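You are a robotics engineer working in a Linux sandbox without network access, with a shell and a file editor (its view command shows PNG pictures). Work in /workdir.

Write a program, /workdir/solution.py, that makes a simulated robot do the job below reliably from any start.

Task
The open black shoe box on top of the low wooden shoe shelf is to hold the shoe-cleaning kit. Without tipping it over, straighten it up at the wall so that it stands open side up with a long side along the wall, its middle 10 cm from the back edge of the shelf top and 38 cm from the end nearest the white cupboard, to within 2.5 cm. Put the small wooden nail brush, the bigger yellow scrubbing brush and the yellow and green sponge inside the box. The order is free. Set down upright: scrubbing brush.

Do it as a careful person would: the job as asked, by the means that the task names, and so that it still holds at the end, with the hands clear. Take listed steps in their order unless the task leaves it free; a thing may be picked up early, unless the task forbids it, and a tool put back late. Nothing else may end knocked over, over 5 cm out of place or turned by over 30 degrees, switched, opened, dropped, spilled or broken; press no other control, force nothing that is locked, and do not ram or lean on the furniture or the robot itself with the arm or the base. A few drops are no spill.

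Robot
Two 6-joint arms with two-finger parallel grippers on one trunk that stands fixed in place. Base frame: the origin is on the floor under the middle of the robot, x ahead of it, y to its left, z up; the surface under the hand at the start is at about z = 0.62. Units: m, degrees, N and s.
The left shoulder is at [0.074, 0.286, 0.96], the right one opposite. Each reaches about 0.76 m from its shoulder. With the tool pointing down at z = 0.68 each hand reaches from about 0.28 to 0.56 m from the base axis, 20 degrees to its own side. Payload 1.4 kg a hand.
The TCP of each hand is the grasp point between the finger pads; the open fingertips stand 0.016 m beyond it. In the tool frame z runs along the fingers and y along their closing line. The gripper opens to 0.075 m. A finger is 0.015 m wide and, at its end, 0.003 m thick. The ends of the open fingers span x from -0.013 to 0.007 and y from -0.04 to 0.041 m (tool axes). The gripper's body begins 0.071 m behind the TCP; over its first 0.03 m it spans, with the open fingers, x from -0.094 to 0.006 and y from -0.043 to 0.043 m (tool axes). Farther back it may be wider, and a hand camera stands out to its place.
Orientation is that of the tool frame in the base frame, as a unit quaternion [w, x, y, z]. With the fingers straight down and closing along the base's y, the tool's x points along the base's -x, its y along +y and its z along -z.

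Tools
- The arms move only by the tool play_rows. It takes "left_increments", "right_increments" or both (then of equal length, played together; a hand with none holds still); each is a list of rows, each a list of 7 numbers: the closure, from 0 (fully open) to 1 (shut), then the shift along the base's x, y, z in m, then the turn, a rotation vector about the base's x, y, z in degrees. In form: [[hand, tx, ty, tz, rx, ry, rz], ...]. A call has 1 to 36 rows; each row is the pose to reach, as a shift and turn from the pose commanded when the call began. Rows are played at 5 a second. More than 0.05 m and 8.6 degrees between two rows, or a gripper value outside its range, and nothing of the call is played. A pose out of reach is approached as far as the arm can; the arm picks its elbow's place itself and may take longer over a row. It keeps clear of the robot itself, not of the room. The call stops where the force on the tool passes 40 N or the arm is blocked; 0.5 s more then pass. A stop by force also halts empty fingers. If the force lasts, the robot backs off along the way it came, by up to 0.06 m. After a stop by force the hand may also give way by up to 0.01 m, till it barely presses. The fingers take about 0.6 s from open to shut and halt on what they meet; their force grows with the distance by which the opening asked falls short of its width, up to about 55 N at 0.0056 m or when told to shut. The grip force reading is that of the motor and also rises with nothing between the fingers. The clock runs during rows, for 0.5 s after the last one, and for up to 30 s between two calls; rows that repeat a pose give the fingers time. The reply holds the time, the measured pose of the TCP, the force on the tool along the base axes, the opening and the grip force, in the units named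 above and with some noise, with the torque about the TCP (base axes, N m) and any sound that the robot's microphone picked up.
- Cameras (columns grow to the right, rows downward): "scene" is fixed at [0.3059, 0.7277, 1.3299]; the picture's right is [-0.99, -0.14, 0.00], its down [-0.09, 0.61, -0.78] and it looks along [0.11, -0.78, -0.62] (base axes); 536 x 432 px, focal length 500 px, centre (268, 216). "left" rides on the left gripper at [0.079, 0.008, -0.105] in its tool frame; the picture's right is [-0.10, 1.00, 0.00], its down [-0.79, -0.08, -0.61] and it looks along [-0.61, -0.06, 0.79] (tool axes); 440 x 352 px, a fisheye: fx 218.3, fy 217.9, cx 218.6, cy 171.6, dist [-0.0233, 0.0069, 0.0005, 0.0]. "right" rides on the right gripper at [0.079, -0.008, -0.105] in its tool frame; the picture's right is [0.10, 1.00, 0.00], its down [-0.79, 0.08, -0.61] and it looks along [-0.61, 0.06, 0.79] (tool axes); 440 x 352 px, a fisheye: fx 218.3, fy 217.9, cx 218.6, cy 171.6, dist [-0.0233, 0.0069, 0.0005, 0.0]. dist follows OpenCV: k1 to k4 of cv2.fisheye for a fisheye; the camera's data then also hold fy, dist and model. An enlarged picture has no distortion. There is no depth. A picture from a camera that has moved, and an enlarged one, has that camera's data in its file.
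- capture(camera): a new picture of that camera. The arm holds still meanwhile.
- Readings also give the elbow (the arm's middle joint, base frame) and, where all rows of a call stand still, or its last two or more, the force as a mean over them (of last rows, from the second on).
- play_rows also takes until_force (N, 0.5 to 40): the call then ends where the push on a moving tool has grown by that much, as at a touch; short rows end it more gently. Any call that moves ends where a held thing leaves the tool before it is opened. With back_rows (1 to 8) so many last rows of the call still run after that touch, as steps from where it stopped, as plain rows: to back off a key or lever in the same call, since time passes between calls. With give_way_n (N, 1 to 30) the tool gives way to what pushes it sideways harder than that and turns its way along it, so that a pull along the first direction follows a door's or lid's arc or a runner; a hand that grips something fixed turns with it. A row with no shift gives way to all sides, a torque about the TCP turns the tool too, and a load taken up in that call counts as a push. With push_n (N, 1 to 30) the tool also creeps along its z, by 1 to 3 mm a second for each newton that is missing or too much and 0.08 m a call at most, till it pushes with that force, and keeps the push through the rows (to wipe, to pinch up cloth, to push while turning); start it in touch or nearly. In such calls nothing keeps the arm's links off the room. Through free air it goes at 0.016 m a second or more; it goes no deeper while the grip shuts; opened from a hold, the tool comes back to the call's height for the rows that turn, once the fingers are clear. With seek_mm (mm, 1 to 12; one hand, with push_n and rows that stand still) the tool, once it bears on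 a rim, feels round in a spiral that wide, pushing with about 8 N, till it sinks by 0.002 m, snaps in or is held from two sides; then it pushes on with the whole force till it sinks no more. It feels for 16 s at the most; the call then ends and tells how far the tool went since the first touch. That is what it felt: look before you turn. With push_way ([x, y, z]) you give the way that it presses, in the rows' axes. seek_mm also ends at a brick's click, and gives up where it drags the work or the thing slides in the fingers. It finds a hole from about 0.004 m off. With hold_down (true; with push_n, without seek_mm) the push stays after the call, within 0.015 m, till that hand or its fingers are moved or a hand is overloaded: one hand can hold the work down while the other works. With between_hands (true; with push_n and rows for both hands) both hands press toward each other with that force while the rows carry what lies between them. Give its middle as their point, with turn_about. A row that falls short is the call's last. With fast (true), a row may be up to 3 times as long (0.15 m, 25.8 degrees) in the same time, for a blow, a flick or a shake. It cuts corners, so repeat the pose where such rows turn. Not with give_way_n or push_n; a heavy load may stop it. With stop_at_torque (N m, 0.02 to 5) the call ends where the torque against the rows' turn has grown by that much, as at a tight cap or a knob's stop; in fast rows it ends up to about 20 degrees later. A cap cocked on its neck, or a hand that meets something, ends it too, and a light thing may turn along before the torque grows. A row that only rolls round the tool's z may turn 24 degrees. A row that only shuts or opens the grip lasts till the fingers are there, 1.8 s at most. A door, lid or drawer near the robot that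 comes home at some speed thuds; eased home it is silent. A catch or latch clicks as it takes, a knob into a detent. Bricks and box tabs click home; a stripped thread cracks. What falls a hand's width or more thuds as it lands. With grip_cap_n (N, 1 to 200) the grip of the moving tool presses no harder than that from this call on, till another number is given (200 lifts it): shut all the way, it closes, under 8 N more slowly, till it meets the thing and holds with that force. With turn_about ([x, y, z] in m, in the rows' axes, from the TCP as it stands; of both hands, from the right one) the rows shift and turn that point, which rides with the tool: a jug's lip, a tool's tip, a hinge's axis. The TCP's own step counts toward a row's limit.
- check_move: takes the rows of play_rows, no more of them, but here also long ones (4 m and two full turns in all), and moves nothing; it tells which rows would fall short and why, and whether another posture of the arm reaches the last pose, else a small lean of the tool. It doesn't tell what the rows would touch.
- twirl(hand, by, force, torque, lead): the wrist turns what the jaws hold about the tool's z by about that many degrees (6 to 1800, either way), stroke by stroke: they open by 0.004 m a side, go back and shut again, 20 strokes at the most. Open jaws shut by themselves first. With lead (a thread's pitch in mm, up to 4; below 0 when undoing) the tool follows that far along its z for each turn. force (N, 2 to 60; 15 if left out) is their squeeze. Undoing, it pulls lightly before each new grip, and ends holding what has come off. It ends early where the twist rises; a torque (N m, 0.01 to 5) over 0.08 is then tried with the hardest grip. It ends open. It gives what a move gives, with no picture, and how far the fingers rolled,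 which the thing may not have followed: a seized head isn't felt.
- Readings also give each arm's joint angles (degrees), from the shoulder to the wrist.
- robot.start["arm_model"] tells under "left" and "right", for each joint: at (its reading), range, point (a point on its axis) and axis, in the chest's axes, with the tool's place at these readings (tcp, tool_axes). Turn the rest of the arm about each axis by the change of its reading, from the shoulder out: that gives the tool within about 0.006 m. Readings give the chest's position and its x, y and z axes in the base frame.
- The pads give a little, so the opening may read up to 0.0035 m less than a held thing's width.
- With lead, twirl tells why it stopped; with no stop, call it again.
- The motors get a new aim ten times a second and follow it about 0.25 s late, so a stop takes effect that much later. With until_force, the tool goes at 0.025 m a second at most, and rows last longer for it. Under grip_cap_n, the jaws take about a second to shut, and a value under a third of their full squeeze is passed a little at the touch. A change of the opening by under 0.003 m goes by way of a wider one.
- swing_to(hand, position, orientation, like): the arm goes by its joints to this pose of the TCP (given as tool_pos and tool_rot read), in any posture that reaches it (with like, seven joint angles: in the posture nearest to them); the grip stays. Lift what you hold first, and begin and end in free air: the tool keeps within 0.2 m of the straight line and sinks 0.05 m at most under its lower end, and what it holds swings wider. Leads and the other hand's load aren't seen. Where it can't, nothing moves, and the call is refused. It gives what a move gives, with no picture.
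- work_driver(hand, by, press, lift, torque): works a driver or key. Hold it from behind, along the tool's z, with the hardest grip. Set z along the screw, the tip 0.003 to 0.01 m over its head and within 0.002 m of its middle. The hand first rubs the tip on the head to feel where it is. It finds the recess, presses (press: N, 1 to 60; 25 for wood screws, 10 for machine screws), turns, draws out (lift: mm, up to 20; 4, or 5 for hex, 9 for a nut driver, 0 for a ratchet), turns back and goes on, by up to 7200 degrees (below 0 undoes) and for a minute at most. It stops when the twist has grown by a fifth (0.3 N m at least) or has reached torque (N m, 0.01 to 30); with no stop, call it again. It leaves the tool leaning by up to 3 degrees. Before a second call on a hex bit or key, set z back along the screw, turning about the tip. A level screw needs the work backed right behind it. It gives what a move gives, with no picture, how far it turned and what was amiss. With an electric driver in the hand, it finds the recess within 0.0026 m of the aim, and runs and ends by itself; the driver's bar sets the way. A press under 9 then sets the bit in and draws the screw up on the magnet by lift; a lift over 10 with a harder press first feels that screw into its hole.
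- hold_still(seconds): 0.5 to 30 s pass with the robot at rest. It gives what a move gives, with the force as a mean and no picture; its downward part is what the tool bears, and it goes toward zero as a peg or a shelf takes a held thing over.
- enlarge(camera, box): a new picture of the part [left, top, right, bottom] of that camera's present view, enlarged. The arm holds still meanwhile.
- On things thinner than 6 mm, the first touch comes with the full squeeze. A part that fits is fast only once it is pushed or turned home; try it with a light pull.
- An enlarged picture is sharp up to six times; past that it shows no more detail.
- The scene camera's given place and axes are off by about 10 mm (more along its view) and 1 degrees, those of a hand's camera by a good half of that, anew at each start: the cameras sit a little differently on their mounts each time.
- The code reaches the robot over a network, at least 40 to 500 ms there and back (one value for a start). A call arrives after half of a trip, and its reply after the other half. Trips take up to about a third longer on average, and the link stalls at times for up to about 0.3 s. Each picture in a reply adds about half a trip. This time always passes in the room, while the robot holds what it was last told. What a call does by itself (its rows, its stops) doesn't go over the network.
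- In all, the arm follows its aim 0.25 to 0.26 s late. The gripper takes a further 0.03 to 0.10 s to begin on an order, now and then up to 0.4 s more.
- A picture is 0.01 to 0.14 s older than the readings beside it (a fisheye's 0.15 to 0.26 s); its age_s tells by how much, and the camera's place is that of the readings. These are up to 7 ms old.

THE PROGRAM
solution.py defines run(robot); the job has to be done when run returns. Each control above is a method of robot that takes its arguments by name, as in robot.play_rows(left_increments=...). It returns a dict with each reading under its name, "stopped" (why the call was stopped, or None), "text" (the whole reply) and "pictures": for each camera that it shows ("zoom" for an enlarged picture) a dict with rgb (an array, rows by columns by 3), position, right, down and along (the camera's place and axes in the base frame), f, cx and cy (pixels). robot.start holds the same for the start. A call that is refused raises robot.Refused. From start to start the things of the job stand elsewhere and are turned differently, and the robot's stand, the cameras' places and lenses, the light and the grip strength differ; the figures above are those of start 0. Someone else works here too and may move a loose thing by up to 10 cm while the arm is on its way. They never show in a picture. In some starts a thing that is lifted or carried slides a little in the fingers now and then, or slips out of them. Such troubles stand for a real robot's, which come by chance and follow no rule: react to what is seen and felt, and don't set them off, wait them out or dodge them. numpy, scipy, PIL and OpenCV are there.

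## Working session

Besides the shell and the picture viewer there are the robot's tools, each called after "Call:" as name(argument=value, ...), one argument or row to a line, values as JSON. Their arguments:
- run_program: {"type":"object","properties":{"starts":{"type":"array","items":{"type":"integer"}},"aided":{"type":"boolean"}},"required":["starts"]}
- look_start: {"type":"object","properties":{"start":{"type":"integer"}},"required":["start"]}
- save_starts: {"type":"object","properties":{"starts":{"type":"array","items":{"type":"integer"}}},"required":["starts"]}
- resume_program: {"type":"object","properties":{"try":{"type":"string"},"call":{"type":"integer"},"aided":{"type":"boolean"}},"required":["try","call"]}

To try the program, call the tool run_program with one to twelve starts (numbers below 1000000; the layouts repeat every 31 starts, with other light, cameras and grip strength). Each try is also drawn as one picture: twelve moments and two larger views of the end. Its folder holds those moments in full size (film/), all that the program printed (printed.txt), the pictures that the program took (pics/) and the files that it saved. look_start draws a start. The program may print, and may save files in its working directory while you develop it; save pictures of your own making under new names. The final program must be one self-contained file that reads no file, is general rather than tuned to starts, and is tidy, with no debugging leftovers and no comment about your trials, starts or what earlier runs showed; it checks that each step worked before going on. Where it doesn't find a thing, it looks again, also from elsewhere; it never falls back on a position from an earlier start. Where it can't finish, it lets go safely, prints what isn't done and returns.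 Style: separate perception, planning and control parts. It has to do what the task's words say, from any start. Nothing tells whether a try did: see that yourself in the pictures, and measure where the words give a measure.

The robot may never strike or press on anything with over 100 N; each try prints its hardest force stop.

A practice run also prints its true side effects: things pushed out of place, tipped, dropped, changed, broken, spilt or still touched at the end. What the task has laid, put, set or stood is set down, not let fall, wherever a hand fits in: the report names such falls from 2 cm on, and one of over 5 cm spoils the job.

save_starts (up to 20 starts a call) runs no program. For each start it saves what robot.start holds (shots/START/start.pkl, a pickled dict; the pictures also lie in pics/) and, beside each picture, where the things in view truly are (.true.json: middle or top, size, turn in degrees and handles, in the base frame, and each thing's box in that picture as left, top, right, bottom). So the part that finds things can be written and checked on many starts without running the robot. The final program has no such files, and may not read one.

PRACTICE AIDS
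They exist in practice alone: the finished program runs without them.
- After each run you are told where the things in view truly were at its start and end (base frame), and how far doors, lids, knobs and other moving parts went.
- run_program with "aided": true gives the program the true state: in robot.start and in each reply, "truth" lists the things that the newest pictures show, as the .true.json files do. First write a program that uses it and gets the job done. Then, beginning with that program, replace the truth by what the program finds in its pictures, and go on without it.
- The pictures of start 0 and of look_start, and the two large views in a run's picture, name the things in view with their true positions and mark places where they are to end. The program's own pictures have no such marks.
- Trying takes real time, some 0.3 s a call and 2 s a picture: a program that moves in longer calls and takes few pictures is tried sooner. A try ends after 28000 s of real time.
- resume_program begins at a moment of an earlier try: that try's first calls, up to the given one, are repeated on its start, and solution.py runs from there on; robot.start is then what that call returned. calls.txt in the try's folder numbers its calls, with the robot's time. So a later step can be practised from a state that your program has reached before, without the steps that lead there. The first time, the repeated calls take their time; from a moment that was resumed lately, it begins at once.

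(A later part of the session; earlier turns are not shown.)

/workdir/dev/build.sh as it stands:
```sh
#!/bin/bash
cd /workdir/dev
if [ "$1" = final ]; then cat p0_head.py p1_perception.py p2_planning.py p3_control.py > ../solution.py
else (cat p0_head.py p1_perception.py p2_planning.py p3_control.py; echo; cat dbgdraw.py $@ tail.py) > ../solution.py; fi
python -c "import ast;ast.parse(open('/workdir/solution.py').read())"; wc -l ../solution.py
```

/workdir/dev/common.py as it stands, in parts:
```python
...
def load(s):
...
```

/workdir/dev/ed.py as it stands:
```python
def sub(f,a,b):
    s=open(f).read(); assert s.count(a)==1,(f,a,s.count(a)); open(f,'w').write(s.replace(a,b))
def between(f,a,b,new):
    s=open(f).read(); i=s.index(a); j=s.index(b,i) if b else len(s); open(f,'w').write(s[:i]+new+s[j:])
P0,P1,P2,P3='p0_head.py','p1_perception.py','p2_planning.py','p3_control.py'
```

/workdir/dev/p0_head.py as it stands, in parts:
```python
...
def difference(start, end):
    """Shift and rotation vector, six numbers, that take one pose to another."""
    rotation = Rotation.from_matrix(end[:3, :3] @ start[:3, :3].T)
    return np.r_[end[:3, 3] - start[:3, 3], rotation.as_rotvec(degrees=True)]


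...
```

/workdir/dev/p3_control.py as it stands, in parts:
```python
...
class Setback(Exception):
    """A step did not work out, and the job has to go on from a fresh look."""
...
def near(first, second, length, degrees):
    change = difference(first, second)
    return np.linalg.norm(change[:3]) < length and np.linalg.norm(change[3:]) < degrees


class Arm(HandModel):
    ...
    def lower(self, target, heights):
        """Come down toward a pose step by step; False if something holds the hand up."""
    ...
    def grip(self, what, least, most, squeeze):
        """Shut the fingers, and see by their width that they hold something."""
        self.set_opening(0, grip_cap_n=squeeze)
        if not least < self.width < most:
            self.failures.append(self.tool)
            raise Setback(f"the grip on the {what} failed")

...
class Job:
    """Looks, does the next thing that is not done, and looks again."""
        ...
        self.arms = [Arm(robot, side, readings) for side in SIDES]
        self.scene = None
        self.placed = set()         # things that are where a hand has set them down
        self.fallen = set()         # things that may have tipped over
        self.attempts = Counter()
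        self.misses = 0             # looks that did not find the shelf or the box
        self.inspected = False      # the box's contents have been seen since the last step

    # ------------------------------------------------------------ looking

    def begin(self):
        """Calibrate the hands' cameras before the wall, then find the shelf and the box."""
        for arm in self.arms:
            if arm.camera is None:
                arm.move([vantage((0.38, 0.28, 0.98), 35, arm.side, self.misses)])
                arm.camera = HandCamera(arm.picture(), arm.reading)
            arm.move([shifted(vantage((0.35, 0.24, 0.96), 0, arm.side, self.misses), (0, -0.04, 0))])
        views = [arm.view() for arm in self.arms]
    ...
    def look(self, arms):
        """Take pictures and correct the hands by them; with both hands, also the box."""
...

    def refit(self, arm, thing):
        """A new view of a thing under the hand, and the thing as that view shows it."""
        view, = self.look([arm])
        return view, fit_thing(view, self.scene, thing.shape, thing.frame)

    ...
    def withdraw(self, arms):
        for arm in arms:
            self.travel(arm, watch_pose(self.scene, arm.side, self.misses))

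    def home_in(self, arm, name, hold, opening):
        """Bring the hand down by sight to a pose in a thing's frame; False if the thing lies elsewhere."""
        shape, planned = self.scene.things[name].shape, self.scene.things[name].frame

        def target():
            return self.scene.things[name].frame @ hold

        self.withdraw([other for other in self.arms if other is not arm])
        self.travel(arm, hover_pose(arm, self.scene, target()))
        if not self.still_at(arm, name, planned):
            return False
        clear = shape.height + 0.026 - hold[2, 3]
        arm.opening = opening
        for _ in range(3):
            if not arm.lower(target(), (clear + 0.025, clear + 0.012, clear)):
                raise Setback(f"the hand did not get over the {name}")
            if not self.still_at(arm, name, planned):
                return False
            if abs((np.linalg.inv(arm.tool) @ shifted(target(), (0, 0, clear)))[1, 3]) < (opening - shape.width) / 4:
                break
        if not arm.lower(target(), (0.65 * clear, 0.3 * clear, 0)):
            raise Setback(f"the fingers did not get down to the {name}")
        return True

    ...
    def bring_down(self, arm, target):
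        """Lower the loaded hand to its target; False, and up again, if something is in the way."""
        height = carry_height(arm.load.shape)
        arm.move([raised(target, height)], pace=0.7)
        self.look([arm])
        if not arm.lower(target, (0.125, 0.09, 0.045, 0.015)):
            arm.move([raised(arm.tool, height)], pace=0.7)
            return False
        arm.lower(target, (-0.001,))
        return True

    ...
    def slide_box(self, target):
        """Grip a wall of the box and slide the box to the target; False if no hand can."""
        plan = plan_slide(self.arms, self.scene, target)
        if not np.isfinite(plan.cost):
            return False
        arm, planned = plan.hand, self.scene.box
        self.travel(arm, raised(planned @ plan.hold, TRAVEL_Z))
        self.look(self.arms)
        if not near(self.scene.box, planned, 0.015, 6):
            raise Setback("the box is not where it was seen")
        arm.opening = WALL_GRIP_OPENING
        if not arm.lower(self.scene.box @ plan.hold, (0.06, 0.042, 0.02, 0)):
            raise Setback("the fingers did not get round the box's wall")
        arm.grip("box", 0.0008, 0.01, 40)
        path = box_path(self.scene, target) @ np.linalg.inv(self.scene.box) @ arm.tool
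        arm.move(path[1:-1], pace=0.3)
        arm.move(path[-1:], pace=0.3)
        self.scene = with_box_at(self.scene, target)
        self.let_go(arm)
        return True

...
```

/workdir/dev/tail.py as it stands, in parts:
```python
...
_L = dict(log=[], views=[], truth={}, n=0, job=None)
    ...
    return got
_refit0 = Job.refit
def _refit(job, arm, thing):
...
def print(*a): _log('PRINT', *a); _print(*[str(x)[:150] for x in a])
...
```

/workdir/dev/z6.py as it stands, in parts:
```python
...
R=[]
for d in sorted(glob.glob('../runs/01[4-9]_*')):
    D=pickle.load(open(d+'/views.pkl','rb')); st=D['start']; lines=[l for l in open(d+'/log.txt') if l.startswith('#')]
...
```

Call:
run_program(
  starts=[72,73,74,75,76,77,78,79,80,81],
  aided=true,
)

```text
start 72: the program ran to its end; ended at 286 s after 153 calls; force stops 0; side effects: none; picture: runs/020_start72/film.png
truly, at the start (base frame, m): shoe box middle [0.533, 0.037, 0.678], turned 105.0 degrees; shoe shelf top top [0.525, -0.05, 0.62], turned -90.0 degrees; nail brush middle [0.49, -0.205, 0.637], turned 31.0 degrees; shoe box top [0.533, 0.037, 0.624], turned 105.0 degrees; scrubbing brush middle [0.519, 0.289, 0.662], turned -173.0 degrees; sponge middle [0.512, -0.327, 0.636]
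truly, at the end (base frame, m): shoe box middle [0.583, -0.05, 0.678], turned 91.0 degrees; nail brush middle [0.559, -0.017, 0.641], turned 90.0 degrees; shoe box top [0.583, -0.05, 0.624], turned 91.0 degrees; scrubbing brush middle [0.623, 0.009, 0.666], turned 91.0 degrees; sponge middle [0.579, -0.135, 0.64]; neutral polish lid middle [0.62, -0.351, 0.639], turned 0.0 degrees; neutral shoe polish tin middle [0.62, -0.351, 0.63], turned 0.0 degrees
truly, parts that move: pedal bin lid turns from 0 (shut) to 94 (open) degrees: -0 at the start, -0 to -0 on the way, -0 at the end
Done.

start 73: the program ran to its end; ended at 263 s after 145 calls; force stops 0; side effects: none; picture: runs/020_start73/film.png
truly, at the start (base frame, m): shoe box middle [0.418, -0.036, 0.678], turned 105.0 degrees; shoe shelf top top [0.475, -0.1, 0.62], turned -90.0 degrees; nail brush middle [0.349, -0.274, 0.637], turned 180.0 degrees; shoe box top [0.418, -0.036, 0.624], turned 105.0 degrees; scrubbing brush middle [0.47, 0.194, 0.662], turned -2.0 degrees; sponge middle [0.377, -0.378, 0.636]; neutral polish lid middle [0.534, -0.42, 0.639], turned 0.0 degrees; neutral shoe polish tin middle [0.534, -0.42, 0.63], turned 0.0 degrees
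truly, at the end (base frame, m): shoe box middle [0.527, -0.104, 0.678], turned 90.0 degrees; shoe shelf top top [0.475, -0.1, 0.62], turned -90.0 degrees; nail brush middle [0.497, -0.081, 0.641], turned -89.0 degrees; shoe box top [0.527, -0.104, 0.624], turned 90.0 degrees; scrubbing brush middle [0.564, -0.051, 0.666], turned -90.0 degrees; sponge middle [0.521, -0.192, 0.64]; neutral polish lid middle [0.534, -0.42, 0.639], turned 0.0 degrees; neutral shoe polish tin middle [0.534, -0.42, 0.63], turned 0.0 degrees
truly, parts that move: shoe dryer door turns from 0 (shut) to 110 (open) degrees: 0 at the start, 0 to 0 on the way, 0 at the end; shoe dryer knob turns from 0 (shut) to 90 (open) degrees: 0 at the start, 0 to 0 on the way, 0 at the end; pedal bin lid turns from 0 (shut) to 94 (open) degrees: -0 at the start, -0 to -0 on the way, -0 at the end
Done.

start 74: the program ran to its end; ended at 260 s after 153 calls; force stops 0; side effects: none; picture: runs/020_start74/film.png
truly, at the start (base frame, m): shoe box middle [0.497, 0.091, 0.678], turned 105.0 degrees; shoe shelf top top [0.525, 0.0, 0.62], turned -90.0 degrees; nail brush middle [0.402, -0.138, 0.637], turned -4.0 degrees; shoe box top [0.497, 0.091, 0.624], turned 105.0 degrees; scrubbing brush middle [0.446, 0.335, 0.662], turned -15.0 degrees; sponge middle [0.454, -0.328, 0.636]
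truly, at the end (base frame, m): shoe box middle [0.581, -0.002, 0.678], turned 90.0 degrees; shoe shelf top top [0.525, 0.0, 0.62], turned -90.0 degrees; nail brush middle [0.553, 0.023, 0.641], turned 90.0 degrees; shoe box top [0.581, -0.002, 0.624], turned 90.0 degrees; scrubbing brush middle [0.618, 0.06, 0.666], turned -89.0 degrees; sponge middle [0.61, -0.089, 0.64]; neutral polish lid middle [0.62, -0.286, 0.639], turned 0.0 degrees; neutral shoe polish tin middle [0.62, -0.286, 0.63], turned 0.0 degrees
truly, parts that move: pedal bin lid turns from 0 (shut) to 94 (open) degrees: -0 at the start, -0 to -0 on the way, -0 at the end
Done.

start 75: the program ran to its end; ended at 260 s after 135 calls; force stops 0; side effects: none; picture: runs/020_start75/film.png
truly, at the start (base frame, m): shoe box middle [0.443, 0.08, 0.678], turned 105.0 degrees; shoe shelf top top [0.425, 0.0, 0.62], turned -90.0 degrees; nail brush middle [0.311, -0.159, 0.637], turned -113.0 degrees; shoe box top [0.443, 0.08, 0.624], turned 105.0 degrees; scrubbing brush middle [0.363, 0.34, 0.662], turned -169.0 degrees; sponge middle [0.364, -0.307, 0.636]; neutral polish lid middle [0.52, -0.295, 0.639], turned 0.0 degrees; neutral shoe polish tin middle [0.52, -0.295, 0.63], turned 0.0 degrees
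truly, at the end (base frame, m): shoe box middle [0.488, -0.002, 0.678], turned 91.0 degrees; nail brush middle [0.466, 0.033, 0.641], turned -89.0 degrees; shoe box top [0.488, -0.002, 0.624], turned 91.0 degrees; scrubbing brush middle [0.534, 0.058, 0.666], turned 90.0 degrees; sponge middle [0.503, -0.09, 0.64]; neutral polish lid middle [0.52, -0.295, 0.639], turned 0.0 degrees; neutral shoe polish tin middle [0.52, -0.295, 0.63], turned 0.0 degrees
truly, parts that move: pedal bin lid turns from 0 (shut) to 94 (open) degrees: -0 at the start, -0 to -0 on the way, -0 at the end
Done.

start 76: the program ran to its end; ended at 245 s after 150 calls; force stops 0; side effects: none; picture: runs/020_start76/film.png
truly, at the start (base frame, m): shoe box middle [0.543, 0.05, 0.678], turned 105.0 degrees; shoe shelf top top [0.525, -0.05, 0.62], turned -90.0 degrees; nail brush middle [0.452, -0.203, 0.637], turned -115.0 degrees; shoe box top [0.543, 0.05, 0.624], turned 105.0 degrees; scrubbing brush middle [0.487, 0.286, 0.662], turned 0.0 degrees; sponge middle [0.462, -0.329, 0.636]; shoe dryer door middle [0.482, 0.751, 0.985], turned to 0.0 degrees (shut 0.0, open 110.0); neutral polish lid middle [0.62, -0.344, 0.639], turned 0.0 degrees; shoe dryer knob middle [0.543, 0.736, 0.829], turned to 0.0 degrees (shut 0.0, open 90.0); neutral shoe polish tin middle [0.62, -0.344, 0.63], turned 0.0 degrees
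truly, at the end (base frame, m): shoe box middle [0.58, -0.051, 0.678], turned 91.0 degrees; shoe shelf top top [0.525, -0.05, 0.62], turned -90.0 degrees; nail brush middle [0.552, -0.027, 0.641], turned -89.0 degrees; shoe box top [0.58, -0.051, 0.624], turned 91.0 degrees; scrubbing brush middle [0.616, 0.01, 0.666], turned -89.0 degrees; sponge middle [0.598, -0.136, 0.64]; neutral polish lid middle [0.62, -0.344, 0.639], turned 0.0 degrees; neutral shoe polish tin middle [0.62, -0.344, 0.63], turned 0.0 degrees
truly, parts that move: shoe dryer door turns from 0 (shut) to 110 (open) degrees: 0 at the start, 0 to 0 on the way, 0 at the end; shoe dryer knob turns from 0 (shut) to 90 (open) degrees: 0 at the start, 0 to 0 on the way, 0 at the end; pedal bin lid turns from 0 (shut) to 94 (open) degrees: -0 at the start, -0 to -0 on the way, -0 at the end
Setback: the grip on the box failed.
Done.

start 77: the program ran to its end; ended at 211 s after 137 calls; force stops 0; side effects: none; picture: runs/020_start77/film.png
truly, at the start (base frame, m): shoe box middle [0.433, 0.008, 0.678], turned 105.0 degrees; shoe shelf top top [0.425, -0.05, 0.62], turned -90.0 degrees; nail brush middle [0.321, -0.242, 0.637], turned -40.0 degrees; shoe box top [0.433, 0.008, 0.624], turned 105.0 degrees; scrubbing brush middle [0.392, 0.259, 0.662], turned -175.0 degrees; sponge middle [0.378, -0.36, 0.636]; flat trainer middle [0.419, 0.095, 0.478], turned -177.0 degrees
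truly, at the end (base frame, m): shoe box middle [0.485, -0.058, 0.678], turned 91.0 degrees; nail brush middle [0.453, 0.003, 0.641], turned -75.0 degrees; shoe box top [0.485, -0.058, 0.624], turned 91.0 degrees; scrubbing brush middle [0.525, -0.014, 0.666], turned 90.0 degrees; sponge middle [0.453, -0.146, 0.64]; neutral polish lid middle [0.486, -0.37, 0.639], turned 0.0 degrees; neutral shoe polish tin middle [0.486, -0.37, 0.63], turned 0.0 degrees
truly, parts that move: pedal bin lid turns from 0 (shut) to 94 (open) degrees: -0 at the start, -0 to -0 on the way, -0 at the end
Done.

start 78: the program ran to its end; ended at 218 s after 136 calls; force stops 0; side effects: none; picture: runs/020_start78/film.png
truly, at the start (base frame, m): shoe box middle [0.444, -0.008, 0.678], turned 105.0 degrees; shoe shelf top top [0.475, -0.1, 0.62], turned -90.0 degrees; nail brush middle [0.349, -0.259, 0.637], turned -98.0 degrees; shoe box top [0.444, -0.008, 0.624], turned 105.0 degrees; scrubbing brush middle [0.423, 0.238, 0.662], turned -167.0 degrees; sponge middle [0.359, -0.387, 0.636]; shoe dryer door middle [0.432, 0.701, 0.985], turned to 0.0 degrees (shut 0.0, open 110.0); shoe dryer knob middle [0.493, 0.686, 0.829], turned to 0.0 degrees (shut 0.0, open 90.0); neutral polish lid middle [0.57, -0.386, 0.639], turned 0.0 degrees; neutral shoe polish tin middle [0.57, -0.386, 0.63], turned 0.0 degrees; shoe drying cabinet middle [0.42, 0.882, 0.951], turned 0.0 degrees
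truly, at the end (base frame, m): shoe box middle [0.531, -0.103, 0.678], turned 91.0 degrees; shoe shelf top top [0.475, -0.1, 0.62], turned -90.0 degrees; nail brush middle [0.503, -0.066, 0.641], turned -89.0 degrees; shoe box top [0.531, -0.103, 0.624], turned 91.0 degrees; scrubbing brush middle [0.563, -0.052, 0.666], turned 91.0 degrees; sponge middle [0.526, -0.189, 0.64]; neutral polish lid middle [0.57, -0.386, 0.639], turned 0.0 degrees; neutral shoe polish tin middle [0.57, -0.386, 0.63], turned 0.0 degrees
truly, parts that move: shoe dryer door turns from 0 (shut) to 110 (open) degrees: 0 at the start, 0 to 0 on the way, 0 at the end; shoe dryer knob turns from 0 (shut) to 90 (open) degrees: 0 at the start, 0 to 0 on the way, 0 at the end; pedal bin lid turns from 0 (shut) to 94 (open) degrees: -0 at the start, -0 to -0 on the way, -0 at the end
Done.

start 79: the program ran to its end; ended at 226 s after 137 calls; force stops 0; side effects: none; picture: runs/020_start79/film.png
truly, at the start (base frame, m): shoe box middle [0.41, 0.018, 0.678], turned 105.0 degrees; shoe shelf top top [0.425, -0.05, 0.62], turned -90.0 degrees; nail brush middle [0.372, -0.253, 0.637], turned -57.0 degrees; shoe box top [0.41, 0.018, 0.624], turned 105.0 degrees; scrubbing brush middle [0.357, 0.246, 0.662], turned 2.0 degrees; sponge middle [0.326, -0.388, 0.636]; neutral polish lid middle [0.52, -0.387, 0.639], turned 0.0 degrees; neutral shoe polish tin middle [0.52, -0.387, 0.63], turned 0.0 degrees
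truly, at the end (base frame, m): shoe box middle [0.481, -0.059, 0.678], turned 90.0 degrees; nail brush middle [0.455, -0.009, 0.641], turned 90.0 degrees; shoe box top [0.481, -0.059, 0.624], turned 90.0 degrees; scrubbing brush middle [0.516, -0.001, 0.666], turned -91.0 degrees; sponge middle [0.475, -0.146, 0.64]; neutral polish lid middle [0.52, -0.387, 0.639], turned 0.0 degrees; neutral shoe polish tin middle [0.52, -0.387, 0.63], turned 0.0 degrees
truly, parts that move: pedal bin lid turns from 0 (shut) to 94 (open) degrees: -0 at the start, -0 to -0 on the way, -0 at the end
Done.

start 80: the program ran to its end; ended at 262 s after 139 calls; force stops 0; side effects: none; picture: runs/020_start80/film.png
truly, at the start (base frame, m): shoe box middle [0.476, 0.011, 0.678], turned 105.0 degrees; shoe shelf top top [0.475, -0.05, 0.62], turned -90.0 degrees; nail brush middle [0.359, -0.226, 0.637], turned -43.0 degrees; shoe box top [0.476, 0.011, 0.624], turned 105.0 degrees; scrubbing brush middle [0.468, 0.27, 0.662], turned 5.0 degrees; sponge middle [0.441, -0.347, 0.636]; shoe dryer door middle [0.432, 0.751, 0.985], turned to 0.0 degrees (shut 0.0, open 110.0); shoe dryer knob middle [0.493, 0.736, 0.829], turned to 0.0 degrees (shut 0.0, open 90.0); neutral polish lid middle [0.57, -0.389, 0.639], turned 0.0 degrees; neutral shoe polish tin middle [0.57, -0.389, 0.63], turned 0.0 degrees
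truly, at the end (base frame, m): shoe box middle [0.528, -0.054, 0.678], turned 90.0 degrees; nail brush middle [0.501, -0.036, 0.641], turned 90.0 degrees; shoe box top [0.528, -0.054, 0.624], turned 90.0 degrees; scrubbing brush middle [0.569, -0.006, 0.666], turned -90.0 degrees; sponge middle [0.507, -0.145, 0.64]; neutral polish lid middle [0.57, -0.389, 0.639], turned 0.0 degrees; neutral shoe polish tin middle [0.57, -0.389, 0.63], turned 0.0 degrees
truly, parts that move: shoe dryer door turns from 0 (shut) to 110 (open) degrees: 0 at the start, 0 to 0 on the way, 0 at the end; shoe dryer knob turns from 0 (shut) to 90 (open) degrees: 0 at the start, 0 to 0 on the way, 0 at the end; pedal bin lid turns from 0 (shut) to 94 (open) degrees: -0 at the start, -0 to -0 on the way, -0 at the end
Done.

start 81: the program ran to its end; ended at 256 s after 136 calls; force stops 0; side effects: none; picture: runs/020_start81/film.png
truly, at the start (base frame, m): shoe box middle [0.502, 0.007, 0.678], turned 105.0 degrees; shoe shelf top top [0.475, -0.05, 0.62], turned -90.0 degrees; nail brush middle [0.404, -0.246, 0.637], turned -51.0 degrees; shoe box top [0.502, 0.007, 0.624], turned 105.0 degrees; scrubbing brush middle [0.498, 0.242, 0.662], turned -174.0 degrees; sponge middle [0.372, -0.39, 0.636]; shoe dryer door middle [0.432, 0.751, 0.985], turned to 0.0 degrees (shut 0.0, open 110.0); neutral polish lid middle [0.529, -0.37, 0.639], turned 0.0 degrees; neutral shoe polish tin middle [0.529, -0.37, 0.63], turned 0.0 degrees; shoe dryer knob middle [0.493, 0.736, 0.829], turned to 0.0 degrees (shut 0.0, open 90.0)
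truly, at the end (base frame, m): shoe box middle [0.539, -0.051, 0.678], turned 90.0 degrees; nail brush middle [0.52, -0.012, 0.641], turned 89.0 degrees; shoe box top [0.539, -0.051, 0.624], turned 90.0 degrees; scrubbing brush middle [0.584, -0.003, 0.666], turned 90.0 degrees; sponge middle [0.535, -0.137, 0.64]; neutral polish lid middle [0.529, -0.37, 0.639], turned 0.0 degrees; neutral shoe polish tin middle [0.529, -0.37, 0.63], turned 0.0 degrees
truly, parts that move: shoe dryer door turns from 0 (shut) to 110 (open) degrees: 0 at the start, 0 to 0 on the way, 0 at the end; shoe dryer knob turns from 0 (shut) to 90 (open) degrees: 0 at the start, 0 to 0 on the way, 0 at the end; pedal bin lid turns from 0 (shut) to 94 (open) degrees: -0 at the start, -0 to -0 on the way, -0 at the end
Done.
```

```bash
cd /workdir/runs; grep -B9 -A6 "grip on the box failed" 020_start76/log.txt | sed -E 's/\| (pol|nai|scr|spo)[^|]*//g' | cut -c1-150; echo; grep -h "slide_box.*grip_=40" 01[4-9]*/log.txt 02*/log.txt | grep -o "w[0-9.]*/[0-9]*" | sort -t w -k2 -n | tr '\n' ' '; echo; cd ../dev; sed -i 's/01\[4-9\]_/020_/; /^V,c=load_run/,$d; s/\[:16\]/[:5]/' z6.py; python z6.py
```

```text
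#10 16s survey>withdraw>travel r n6 g0.00  p(411 -359 961) 2/7/0 F(-4 2 -1) w75.0/0  
  #12 look e(-2 -1 0|0.1 0.7 1.6) e(-1 -2 0|0.5 0.2 -2.1) agree 0.94 0.67 box (-1 0 -0d) 
#13 22s slide_box>travel l n14 g0.00  p(459 25 800) -76/11/1 F(-5 4 0) w75.0/0  
  #15 look e(2 4 -2|0.7 0.7 1.9) e(-1 -1 0|0.5 0.2 -2.0) agree 0.80 0.25 box (-1 1 -0d)
#16 27s slide_box l n5 g0.52  p(454 18 780) -77/11/1 F(-1 2 2) w35.9/0  
#17 28s slide_box l n5 g0.52  p(452 19 760) -77/11/1 F(0 1 2) w35.9/0  
#18 30s slide_box l n5 g0.52  p(451 20 738) -77/11/1 F(1 -1 2) w35.9/0  
#19 31s slide_box l n5 g0.52  p(449 22 714) -77/10/-0 F(-5 3 2) w35.9/0  
#20 33s slide_box l n3 g1.00 grip_=40 p(450 21 714) -77/11/0 F(-3 2 1) w0.0/0  
PRINT Setback: the grip on the box failed.
#21 35s let_go l n3 g0.60  p(450 21 714) -77/11/0 F(-4 3 2) w30.0/0  
#22 37s let_go l n7 g0.60  p(444 25 783) -77/9/-1 F(0 -0 -1) w30.0/0  
#23 39s let_go l n3 g0.00  p(445 25 785) -77/10/-1 F(2 -2 -1) w74.8/0  
#24 42s survey>withdraw>travel l n14 g0.00  p(412 249 964) -3/8/-0 F(-0 0 -2) w74.8/0  
  #26 look e(-3 -2 -1|0.0 0.7 1.5) e(-1 -2 0|0.6 0.1 -2.1) agree 0.81 0.32 box (-1 0 0d) 
#27 50s pack>take>travel r n11 g0.00  p(459 -328 700) -36/-7/-9 F(-5 -1 2) w75.0/0  

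w0.0/0 w2.3/51 w2.3/52 w2.3/53 w2.4/34 w2.4/35 w2.4/41 w2.4/43 w2.4/46 w2.4/50 w2.4/50 w2.4/51 w2.4/51 w2.4/53 w2.4/53 w2.4/53 w2.4/54 w2.5/34 w2.5/34 w2.5/34 w2.5/34 w2.5/34 w2.5/35 w2.5/36 w2.5/36 w2.5/53 w2.5/53 w2.6/34 w2.6/34 w2.6/35 w2.6/35 w2.6/36 w2.6/36 w2.6/36 w2.6/37 w2.6/37 w2.6/37 w2.6/37 w2.6/38 w2.6/38 w2.6/39 w2.6/39 w2.6/39 w2.7/33 w2.7/34 w2.7/34 w2.7/34 w2.7/34 w2.7/35 w2.7/35 w2.7/35 w2.7/35 w2.7/35 w2.7/35 w2.7/36 w2.7/36 w2.7/36 w2.7/36 w2.7/37 
414 452 020_start79 #24 47s pack>travel F-3 False
415 459 020_start79 #6 10s begin F-3 False
416 428 020_start77 #58 92s pack>take F1 False
417 439 020_start75 #23 45s pack>take F3 False
421 432 020_start77 #50 80s pack>take F4 False
[]
[(-10, 545, '81', '#93 180s pack>travel'), (-10, 596, '80', '#59 117s pack>travel'), (-10, 632, '74', '#110 193s pack>travel'), (-10, 633, '74', '#78 143s pack>bring_down'), (-9, 566, '78', '#30 49s pack>bring_down'), (-8, 485, '75', '#67 134s pack>bring_down'), (-8, 514, '77', '#100 154s pack>bring_down'), (-8, 515, '80', '#135 256s search>travel')]
```

```bash
cd /workdir/runs; grep -h -B1 "PRINT Setback: dropped" 018*/log.txt | grep -o "w[0-9.]*/[0-9]*" | tr '\n' ' '; echo; awk '/grip on the box failed/{f=1} f' 020_start76/log.txt | grep -B1 -A1 "slide_box" | sed -E 's/\| (pol|nai|scr|spo)[^|]*//g' | cut -c1-130 | head -12; cd ../dev; S=1.1 python rec.py 020_start76 14 15 25; ls ../runs/020_start76/film
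```

```text
w0.0/0 w0.0/12 w0.2/0 w0.0/0 w0.0/19 
  #129 look e(-2 -1 -2|-0.1 0.7 1.3) e(-1 -2 -1|0.7 0.2 -2.0) agree 0.87 0.56 box (-0 1 -0d) 
#130 212s slide_box>travel r n19 g0.00  p(399 26 799) 107/19/-0 F(-1 -1 1) w75.0/0  
  #132 look e(-2 -0 -1|-0.3 0.7 1.6) e(4 -9 -2|-1.6 0.4 -2.3) agree 0.72 0.10 box (1 1 0d)
#133 215s slide_box r n5 g0.52  p(396 36 780) 109/21/-1 F(3 2 0) w35.9/0  
#134 217s slide_box r n5 g0.52  p(393 36 763) 109/21/-1 F(-1 -0 2) w35.9/0  
#135 218s slide_box r n5 g0.52  p(393 36 738) 109/22/-1 F(-1 -0 2) w35.9/0  
#136 220s slide_box r n5 g0.52  p(393 35 718) 109/21/-1 F(0 0 2) w35.9/0  
#137 222s slide_box r n3 g1.00 grip_=40 p(392 34 716) 108/21/-1 F(-0 0 2) w2.5/34  
#138 226s slide_box r n15 g1.00  p(469 -38 716) 93/22/-0 F(-6 -2 1) w2.5/34  
#139 228s slide_box r n6 g1.00  p(487 -50 715) 92/22/-0 F(-6 -2 0) w2.5/34  
#140 230s slide_box>let_go r n3 g0.60  p(487 -49 716) 93/22/-0 F(-0 1 -1) w29.6/0  
#141 232s slide_box>let_go r n7 g0.60  p(483 -56 783) 92/21/2 F(-2 -1 -3) w29.6/0  
00_0s.png
01_22s.png
02_39s.png
03_56s.png
04_75s.png
05_93s.png
06_114s.png
07_137s.png
08_163s.png
09_183s.png
10_218s.png
11_245s.png
```

View /workdir/view/m.png

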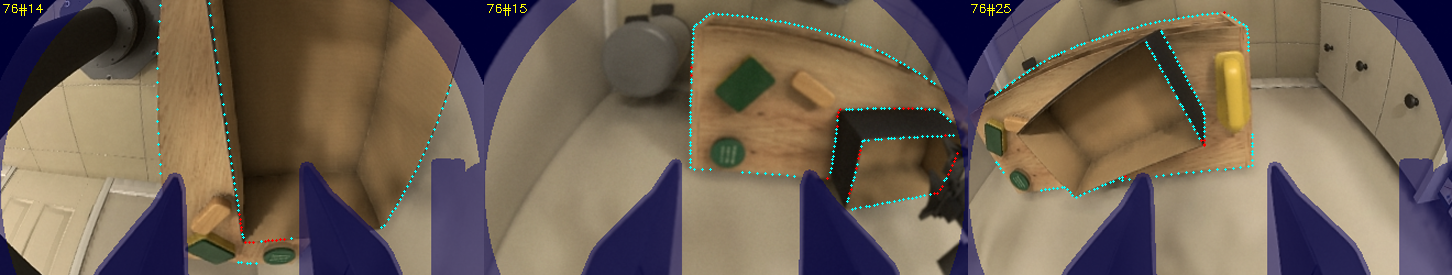

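```bash
cd /workdir/dev; cat > t_moved.py <<'E'
import pickle,glob,sys,numpy as np
for pat in sys.argv[1:]:
  for d in sorted(glob.glob(f'../runs/{pat}_*')):
    try: D=pickle.load(open(d+'/views.pkl','rb'))
    except Exception: continue
    L=[l for l in open(d+'/log.txt') if l.startswith('#')]; last={}
    for v in D['views']:
        for n,t in v['truth'].items():
            c=t.get('centre')
            if c is None: continue
            if n in last and np.linalg.norm(np.subtract(c,last[n][1]))>0.012:
                seg=[l for l in L if last[n][0]<int(l.split()[0][1:])<v['n']]
                if not any(' g1.00' in l for l in seg) or (n=='shoe box' and not any('slide_box' in l and 'w2.' in l for l in seg)):
                    if abs(c[2]-last[n][1][2])<0.003: print(d[8:],n,last[n][0],v['n'],v['where'],np.round(np.subtract(c,last[n][1])[:2]*1000))
            last[n]=(v['n'],c)
E
python t_moved.py 009 014 016 017 018 020
```

```text
009_start11 nail brush 44 46 pack>take>still_at>look [ 48. -56.]
009_start11 nail brush 46 48 pack>take>still_at>look [  9. -10.]
009_start12 flat trainer 60 62 pack>take>still_at>look [   0. -125.]
009_start12 flat trainer 91 93 pack>take>still_at>look [   0. -125.]
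009_start15 flat trainer 39 43 survey>look [   0. -125.]
009_start15 scrubbing brush 75 78 pack>take>still_at>look [ 41. -36.]
009_start15 flat trainer 75 78 pack>take>still_at>look [   0. -125.]
009_start15 flat trainer 127 130 look [   0. -125.]
009_start16 flat trainer 44 46 pack>take>still_at>look [   0. -125.]
009_start16 flat trainer 76 78 pack>take>still_at>look [   0. -125.]
009_start16 flat trainer 125 128 look [   0. -125.]
014_start32 flat trainer 43 45 pack>take>still_at>look [   0. -125.]
014_start32 flat trainer 73 76 pack>take>still_at>look [   0. -125.]
014_start38 flat trainer 42 44 pack>take>still_at>look [   0. -125.]
014_start38 slipper 65 67 pack>release>refit>look [   0. -125.]
014_start38 flat trainer 72 75 pack>take>still_at>look [   0. -125.]
014_start40 nail brush 42 44 pack>take>still_at>look [71.  3.]
014_start41 nail brush 59 61 pack>take>still_at>look [-46. -63.]
016_start68 flat trainer 63 65 pack>take>still_at>look [   0. -125.]
016_start68 flat trainer 97 99 pack>take>still_at>look [   0. -125.]
016_start70 flat trainer 42 46 survey>look [   0. -125.]
016_start70 slipper 71 76 pack>release>refit>look [   0. -125.]
016_start70 flat trainer 81 83 pack>take>still_at>look [   0. -125.]
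018_start39 flat trainer 46 50 survey>look [   0. -125.]
018_start39 flat trainer 68 70 slide_box>look [  0. 125.]
018_start39 flat trainer 84 86 pack>take>still_at>look [   0. -125.]
018_start39 slipper 129 134 pack>release>refit>look [   0. -125.]
018_start39 flat trainer 139 141 pack>take>still_at>look [   0. -125.]
018_start44 flat trainer 46 48 pack>take>still_at>look [   0. -125.]
020_start72 flat trainer 63 65 pack>take>still_at>look [   0. -125.]
020_start72 flat trainer 97 100 pack>take>still_at>look [   0. -125.]
020_start73 nail brush 47 49 pack>take>still_at>look [ 46. -40.]
020_start73 nail brush 49 53 pack>take>still_at>look [ 17. -14.]
020_start76 shoe box 15 25 survey>look [-58.   5.]
020_start77 nail brush 12 14 pack>take>still_at>look [51. 25.]
020_start79 flat trainer 47 49 pack>take>still_at>look [   0. -125.]
020_start79 flat trainer 82 84 pack>take>still_at>look [   0. -125.]
020_start80 scrubbing brush 82 84 pack>take>still_at>look [-51. -17.]
```

```bash
cd /workdir/dev; python - <<'E'
from ed import *
sub(P3,'''    def refit(self, arm, thing):''','''    def box_stays(self, arm):
        """Whether the box is still in its place, as far as the other hand sees past this one."""
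        try:
            return near(locate_box(self.look(self.others(arm)), self.scene), self.scene.box, 0.018, 6)
        except NotSeen:
            return True

    def refit(self, arm, thing):''')
sub(P3,'''    # ------------------------------------------------------------ looking
''','''    def others(self, arm):
        return [other for other in self.arms if other is not arm]

    # ------------------------------------------------------------ looking
''')
sub(P3,'self.withdraw([other for other in self.arms if other is not arm])','self.withdraw(self.others(arm))')
sub(P3,'''False, and up again, if something is in the way."""''','''False, and up again, if it is held up or the box moves."""''')
sub(P3,'''        if not arm.lower(target, (0.125, 0.09, 0.045, 0.015)):''','''        if not (self.box_stays(arm) and arm.lower(target, (0.125, 0.09, 0.045, 0.015)) and self.box_stays(arm)):''')
sub(P3,'''        arm.grip("box", 0.0008, 0.01, 40)
''','''        arm.grip("box", 0.0008, 0.01, 40)
        if not self.box_stays(arm):
            raise Setback("the box has moved")
''')
s=open('/workdir/dev/tail.py').read()
s=s.replace("_refit0 = Job.refit","""_lb0 = locate_box
def locate_box(views, scene):
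    if len(views) > 1: return _lb0(views, scene)
    _L['log'][-1] += ' STAYS?'; b = _lb0(views, scene); d = difference(scene.box, b); _L['log'][-1] += ' (%.0f %.0f %.1fd)' % (1000 * d[0], 1000 * d[1], d[5]); return b
_refit0 = Job.refit""")
open('/workdir/dev/tail.py','w').write(s)
E
sed -i "s/if c is None: continue/if c is None or n in ('flat trainer','slipper'): continue/" t_moved.py; ./build.sh
```

```text
1922 ../solution.py
```

Call:
run_program(
  starts=[93,95,97,99,101,103,105,107],
  aided=true,
)

```text
start 93: the program ran to its end; ended at 889 s after 583 calls; force stops 0; side effects: none; picture: runs/021_start93/film.png
truly, at the start (base frame, m): shoe box middle [0.413, -0.026, 0.678], turned 105.0 degrees; shoe shelf top top [0.475, -0.05, 0.62], turned -90.0 degrees; nail brush middle [0.36, -0.266, 0.637], turned -22.0 degrees; shoe box top [0.413, -0.026, 0.624], turned 105.0 degrees; scrubbing brush middle [0.448, 0.248, 0.662], turned 144.0 degrees; sponge middle [0.415, -0.375, 0.636]; neutral polish lid middle [0.538, -0.37, 0.639], turned 0.0 degrees
truly, at the end (base frame, m): shoe box middle [0.529, -0.059, 0.678], turned 90.0 degrees; nail brush middle [0.502, -0.035, 0.641], turned 89.0 degrees; shoe box top [0.529, -0.059, 0.624], turned 90.0 degrees; scrubbing brush middle [0.569, -0.006, 0.666], turned 90.0 degrees; sponge middle [0.429, -0.396, 0.636]; neutral polish lid middle [0.538, -0.37, 0.639], turned 0.0 degrees; neutral shoe polish tin middle [0.538, -0.37, 0.63], turned 0.0 degrees
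truly, parts that move: pedal bin lid turns from 0 (shut) to 94 (open) degrees: -0 at the start, -0 to -0 on the way, -0 at the end
Setback: the sponge could not be set down in the box.
Setback: the sponge could not be set down in the box.
Setback: the sponge could not be set down in the box.
Setback: the sponge could not be set down in the box.
Setback: the sponge could not be set down in the box.
Setback: the sponge could not be set down in the box.
Setback: the sponge could not be set down in the box.
Setback: the sponge could not be set down in the box.
Not done: the sponge is not set down in the box.

start 95: the program ran to its end; ended at 285 s after 167 calls; force stops 0; side effects: none; picture: runs/021_start95/film.png
truly, at the start (base frame, m): shoe box middle [0.36, -0.023, 0.678], turned 105.0 degrees; shoe shelf top top [0.425, -0.05, 0.62], turned -90.0 degrees; nail brush middle [0.365, -0.24, 0.637], turned 0.0 degrees; shoe box top [0.36, -0.023, 0.624], turned 105.0 degrees; scrubbing brush middle [0.516, 0.282, 0.662], turned 10.0 degrees; sponge middle [0.395, -0.336, 0.636]; neutral polish lid middle [0.545, -0.37, 0.639], turned 0.0 degrees; neutral shoe polish tin middle [0.545, -0.37, 0.63], turned 0.0 degrees
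truly, at the end (base frame, m): shoe box middle [0.483, -0.056, 0.678], turned 90.0 degrees; nail brush middle [0.448, -0.033, 0.641], turned 90.0 degrees; shoe box top [0.483, -0.056, 0.624], turned 90.0 degrees; scrubbing brush middle [0.519, 0.003, 0.666], turned -90.0 degrees; sponge middle [0.454, -0.148, 0.64]; neutral polish lid middle [0.545, -0.37, 0.639], turned 0.0 degrees; neutral shoe polish tin middle [0.545, -0.37, 0.63], turned 0.0 degrees
truly, parts that move: pedal bin lid turns from 0 (shut) to 94 (open) degrees: -0 at the start, -0 to -0 on the way, -0 at the end
Done.

start 97: the program ran to its end; ended at 271 s after 143 calls; force stops 0; side effects: none; picture: runs/021_start97/film.png
truly, at the start (base frame, m): shoe box middle [0.425, -0.044, 0.678], turned 105.0 degrees; shoe shelf top top [0.475, -0.1, 0.62], turned -90.0 degrees; nail brush middle [0.379, -0.269, 0.637], turned -9.0 degrees; shoe box top [0.425, -0.044, 0.624], turned 105.0 degrees; scrubbing brush middle [0.517, 0.233, 0.662], turned -19.0 degrees; sponge middle [0.434, -0.394, 0.636]; neutral polish lid middle [0.57, -0.392, 0.639], turned 0.0 degrees; neutral shoe polish tin middle [0.57, -0.392, 0.63], turned 0.0 degrees
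truly, at the end (base frame, m): shoe box middle [0.529, -0.108, 0.678], turned 90.0 degrees; nail brush middle [0.5, -0.091, 0.641], turned 90.0 degrees; shoe box top [0.529, -0.108, 0.624], turned 90.0 degrees; scrubbing brush middle [0.566, -0.061, 0.666], turned -91.0 degrees; sponge middle [0.52, -0.204, 0.64]; neutral polish lid middle [0.57, -0.392, 0.639], turned 0.0 degrees; neutral shoe polish tin middle [0.57, -0.392, 0.63], turned 0.0 degrees
truly, parts that move: shoe dryer door turns from 0 (shut) to 110 (open) degrees: 0 at the start, 0 to 0 on the way, 0 at the end; shoe dryer knob turns from 0 (shut) to 90 (open) degrees: 0 at the start, 0 to 0 on the way, 0 at the end; pedal bin lid turns from 0 (shut) to 94 (open) degrees: -0 at the start, -0 to -0 on the way, -0 at the end
Done.

start 99: the program ran to its end; ended at 296 s after 177 calls; force stops 0; side effects: none; picture: runs/021_start99/film.png
truly, at the start (base frame, m): shoe box middle [0.514, 0.067, 0.678], turned 105.0 degrees; shoe shelf top top [0.525, 0.0, 0.62], turned -90.0 degrees; nail brush middle [0.499, -0.175, 0.637], turned 158.0 degrees; shoe box top [0.514, 0.067, 0.624], turned 105.0 degrees; scrubbing brush middle [0.499, 0.325, 0.662], turned 155.0 degrees; sponge middle [0.531, -0.329, 0.636]
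truly, at the end (base frame, m): shoe box middle [0.583, -0.003, 0.678], turned 91.0 degrees; nail brush middle [0.559, 0.038, 0.641], turned -89.0 degrees; shoe box top [0.583, -0.003, 0.624], turned 91.0 degrees; scrubbing brush middle [0.629, 0.057, 0.666], turned 91.0 degrees; sponge middle [0.558, -0.074, 0.64]; neutral polish lid middle [0.638, -0.32, 0.639], turned 0.0 degrees; neutral shoe polish tin middle [0.638, -0.32, 0.63], turned 0.0 degrees
truly, parts that move: pedal bin lid turns from 0 (shut) to 94 (open) degrees: -0 at the start, -0 to -0 on the way, -0 at the end
Setback: stopped in row 9 (right hand): the held thing left the tool; the commanded pose is now the measured one.
Done.

start 101: the program ran to its end; ended at 308 s after 168 calls; force stops 0; side effects: none; picture: runs/021_start101/film.png
truly, at the start (base frame, m): shoe box middle [0.458, -0.025, 0.678], turned 105.0 degrees; shoe shelf top top [0.475, -0.05, 0.62], turned -90.0 degrees; nail brush middle [0.523, -0.239, 0.637], turned 10.0 degrees; shoe box top [0.458, -0.025, 0.624], turned 105.0 degrees; scrubbing brush middle [0.444, 0.264, 0.662], turned -178.0 degrees; sponge middle [0.446, -0.328, 0.636]; neutral polish lid middle [0.591, -0.37, 0.639], turned 0.0 degrees; neutral shoe polish tin middle [0.591, -0.37, 0.63], turned 0.0 degrees
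truly, at the end (base frame, m): shoe box middle [0.531, -0.055, 0.678], turned 91.0 degrees; nail brush middle [0.502, -0.022, 0.641], turned 91.0 degrees; shoe box top [0.531, -0.055, 0.624], turned 91.0 degrees; scrubbing brush middle [0.566, 0.001, 0.666], turned 90.0 degrees; sponge middle [0.519, -0.144, 0.64]; neutral polish lid middle [0.591, -0.37, 0.639], turned 0.0 degrees; neutral shoe polish tin middle [0.591, -0.37, 0.63], turned 0.0 degrees
truly, parts that move: pedal bin lid turns from 0 (shut) to 94 (open) degrees: -0 at the start, -0 to -0 on the way, -0 at the end
Setback: stopped in row 9 (left hand): the held thing left the tool; the commanded pose is now the measured one.
Done.

start 103: the program ran to its end; ended at 278 s after 165 calls; force stops 0; side effects: none; picture: runs/021_start103/film.png
truly, at the start (base frame, m): shoe box middle [0.533, 0.037, 0.678], turned 105.0 degrees; shoe shelf top top [0.525, -0.05, 0.62], turned -90.0 degrees; nail brush middle [0.49, -0.205, 0.637], turned 31.0 degrees; shoe box top [0.533, 0.037, 0.624], turned 105.0 degrees; scrubbing brush middle [0.519, 0.289, 0.662], turned -173.0 degrees; sponge middle [0.512, -0.327, 0.636]; neutral polish lid middle [0.62, -0.351, 0.639], turned 0.0 degrees; neutral shoe polish tin middle [0.62, -0.351, 0.63], turned 0.0 degrees
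truly, at the end (base frame, m): shoe box middle [0.584, -0.05, 0.678], turned 91.0 degrees; nail brush middle [0.55, -0.022, 0.641], turned 90.0 degrees; shoe box top [0.584, -0.05, 0.624], turned 91.0 degrees; scrubbing brush middle [0.617, 0.002, 0.666], turned 90.0 degrees; sponge middle [0.572, -0.138, 0.64]; neutral polish lid middle [0.62, -0.351, 0.639], turned 0.0 degrees; neutral shoe polish tin middle [0.62, -0.351, 0.63], turned 0.0 degrees
truly, parts that move: pedal bin lid turns from 0 (shut) to 94 (open) degrees: -0 at the start, -0 to -0 on the way, -0 at the end
Done.

start 105: the program ran to its end; ended at 291 s after 162 calls; force stops 0; side effects: none; picture: runs/021_start105/film.png
truly, at the start (base frame, m): shoe box middle [0.497, 0.091, 0.678], turned 105.0 degrees; shoe shelf top top [0.525, 0.0, 0.62], turned -90.0 degrees; nail brush middle [0.402, -0.138, 0.637], turned -4.0 degrees; shoe box top [0.497, 0.091, 0.624], turned 105.0 degrees; scrubbing brush middle [0.446, 0.335, 0.662], turned -15.0 degrees; sponge middle [0.454, -0.328, 0.636]
truly, at the end (base frame, m): shoe box middle [0.58, -0.001, 0.678], turned 91.0 degrees; nail brush middle [0.556, 0.031, 0.641], turned 90.0 degrees; shoe box top [0.58, -0.001, 0.624], turned 91.0 degrees; scrubbing brush middle [0.62, 0.057, 0.666], turned -89.0 degrees; sponge middle [0.594, -0.086, 0.64]; neutral polish lid middle [0.62, -0.286, 0.639], turned 0.0 degrees; neutral shoe polish tin middle [0.62, -0.286, 0.63], turned 0.0 degrees
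truly, parts that move: pedal bin lid turns from 0 (shut) to 94 (open) degrees: -0 at the start, -0 to -0 on the way, -0 at the end
Done.

start 107: the program ran to its end; ended at 342 s after 169 calls; force stops 0; side effects: none; picture: runs/021_start107/film.png
truly, at the start (base frame, m): shoe box middle [0.543, 0.05, 0.678], turned 105.0 degrees; shoe shelf top top [0.525, -0.05, 0.62], turned -90.0 degrees; nail brush middle [0.452, -0.203, 0.637], turned -115.0 degrees; shoe box top [0.543, 0.05, 0.624], turned 105.0 degrees; scrubbing brush middle [0.487, 0.286, 0.662], turned 0.0 degrees; sponge middle [0.462, -0.329, 0.636]; shoe dryer door middle [0.482, 0.751, 0.985], turned to 0.0 degrees (shut 0.0, open 110.0); shoe dryer knob middle [0.543, 0.736, 0.829], turned to 0.0 degrees (shut 0.0, open 90.0)
truly, at the end (base frame, m): shoe box middle [0.588, -0.049, 0.678], turned 91.0 degrees; shoe shelf top top [0.525, -0.05, 0.62], turned -90.0 degrees; nail brush middle [0.562, -0.01, 0.641], turned -90.0 degrees; shoe box top [0.588, -0.049, 0.624], turned 91.0 degrees; scrubbing brush middle [0.628, 0.008, 0.666], turned -90.0 degrees; sponge middle [0.582, -0.137, 0.64]; neutral polish lid middle [0.62, -0.344, 0.639], turned 0.0 degrees; neutral shoe polish tin middle [0.62, -0.344, 0.63], turned 0.0 degrees
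truly, parts that move: shoe dryer door turns from 0 (shut) to 110 (open) degrees: 0 at the start, 0 to 0 on the way, 0 at the end; shoe dryer knob turns from 0 (shut) to 90 (open) degrees: 0 at the start, 0 to 0 on the way, 0 at the end; pedal bin lid turns from 0 (shut) to 94 (open) degrees: -0 at the start, -0 to -0 on the way, -0 at the end
Done.
```

```bash
cd /workdir/runs; for s in 93 95 97 99 101 103 105 107; do echo -n "$s: "; grep "STAYS" 021_start$s/log.txt | head -11 | sed -E 's/ *#([0-9]+) .*agree ([0-9.]+) .*STAYS\?/#\1 \2/' | tr '\n' ' '; echo; done; n=$(grep STAYS 021_start93/log.txt | head -3 | sed -E 's/ *#([0-9]+) .*/\1/'); cd ../dev; S=1.1 python rec.py 021_start93 $n; sed -n 22,38p ../runs/021_start93/log.txt | cut -c1-130
```

```text
93: #30 0.87 (-0 -0 -0.1d) #35 0.85 (-34 53 -90.0d) #42 0.88 (-35 53 -90.1d) #49 0.85 (-34 53 -90.0d) #56 0.87 (-33 53 -90.0d) #94 0.87 (-35 53 -89.8d) #101 0.90 (-35 53 -90.1d) #108 0.88 (-36 52 -90.1d) #115 0.88 (-37 52 -90.0d) #153 0.88 (-35 53 -89.8d) #160 0.88 (-36 52 -90.1d) 
95: #29 0.88 (-0 -0 -0.1d) #34 0.89 (-36 53 -90.1d) #41 0.90 (-1 -0 -0.2d) #46 0.89 (-35 53 -90.2d) #53 0.90 (-0 -0 -0.1d) #58 0.90 (-1 -0 -0.2d) #89 0.92 (-1 -0 -0.0d) #94 0.94 (-2 0 -0.5d) #126 0.94 (-0 -0 -0.0d) #131 0.95 (-0 0 0.1d) #154 0.93 (-0 -0 -0.2d) 
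97: #29 0.95 (-0 -0 -0.0d) #34 0.97 (0 0 0.0d) #65 0.93 (-1 -0 -0.3d) #70 0.82 (-1 -0 -0.3d) #101 0.87 (1 1 -0.1d) #106 0.88 (0 1 -0.2d) #129 0.92 (-2 -0 -0.1d) 
99: #21 0.93 (0 0 0.3d) #46 0.96 (-0 0 -0.1d) #51 0.94 (0 -0 0.1d) #99 0.92 (-1 0 -0.1d) #104 0.94 (-0 -0 -0.0d) #136 0.85 (-0 -0 0.1d) #141 0.86 (-0 0 0.2d) #164 0.94 (-1 -0 0.2d) 
101: #34 0.97 (0 -0 0.2d) #39 0.93 (0 -0 0.0d) #74 0.91 (-1 -0 -0.3d) #79 0.88 (1 -0 -0.4d) #127 0.89 (0 0 -0.0d) #132 0.90 (1 1 -0.1d) #155 0.94 (-2 -1 -0.1d) 
103: #21 0.91 (1 1 -0.3d) #47 0.91 (-1 -0 -0.1d) #52 0.94 (-1 -0 -0.1d) #87 0.92 (-1 -0 -0.3d) #92 0.89 (-1 -0 -0.1d) #124 0.65 (0 1 -0.2d) #129 0.66 (-0 1 -0.1d) #152 0.92 (0 0 -0.0d) 
105: #21 0.92 (0 0 -0.2d) #47 0.92 (-0 -0 -0.1d) #52 0.94 (-0 -0 -0.2d) #83 0.93 (-1 0 -0.3d) #88 0.92 (-1 0 -0.3d) #120 0.92 (-0 -0 0.0d) #125 0.84 (-0 0 0.0d) #148 0.90 (-0 -0 0.2d) 
107: #21 0.63 (0 -0 -0.1d) #50 0.91 (-1 -0 -0.2d) #55 0.94 (-0 -0 -0.1d) #90 0.91 (-1 -0 -0.1d) #95 0.86 (-1 -0 -0.1d) #127 0.64 (-0 2 -0.1d) #132 0.57 (0 1 -0.1d) #155 0.81 (5 0 0.2d) 
#28 51s pack>bring_down r n6 g1.00  p(429 -113 799) 104/-16/1 F(-3 -3 1) w58.3/3  
  #29 look e(2 -0 1|0.8 -0.9 0.8) agree 0.91 0.75 box (-0 0 -0d)
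  #30 look e(-1 -1 -0|1.0 0.5 -2.3) agree 0.87 0.00 box (-0 0 -0d) STAYS? (-0 -0 -0.1d)
#31 54s pack>bring_down r n5 g1.00  p(431 -113 772) 104/-16/0 F(0 1 1) w58.3/3  
#32 56s pack>bring_down r n6 g1.00  p(429 -114 735) 104/-17/1 F(-5 -3 2) w58.3/4  
#33 58s pack>bring_down r n6 g1.00  p(428 -116 690) 104/-17/2 F(-2 -2 2) w58.3/4  
#34 59s pack>bring_down r n5 g1.00  p(429 -115 661) 104/-17/1 F(-2 -1 2) w58.3/4  
  #35 look e(-1 -1 -0|1.0 0.5 -2.3) agree 0.85 0.00 box (-0 0 -0d) STAYS? (-34 53 -90.0d)
#36 63s pack>bring_down r n9 g1.00  p(424 -120 784) 104/-17/2 F(-0 0 -2) w58.3/4  
#37 64s pack>travel r n5 g1.00  p(446 -167 819) 104/-16/1 F(3 4 -2) w58.3/4  
  #39 look e(-1 -1 -0|1.0 0.5 -2.3) e(1 0 1|1.0 -0.9 1.4) agree 0.84 0.00 box (-0 0 -0d)
#40 68s pack>bring_down r n6 g1.00  p(434 -119 805) 104/-17/0 F(-4 -4 2) w58.3/3  
  #41 look e(2 0 2|0.8 -1.0 0.8) agree 0.88 0.75 box (-0 0 -0d)
  #42 look e(-1 -1 -0|1.0 0.5 -2.3) agree 0.88 0.00 box (-0 0 -0d) STAYS? (-35 53 -90.1d)
#43 71s pack>bring_down r n4 g1.00  p(434 -119 805) 104/-17/0 F(-4 -4 2) w58.3/4  
#44 73s pack>travel r n5 g1.00  p(441 -171 808) 104/-17/2 F(3 4 -1) w58.3/4  
  #46 look e(-1 -1 -0|1.1 0.5 -2.3) e(1 0 1|1.0 -0.8 1.5) agree 0.86 0.00 box (-0 -0 -0d)
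```

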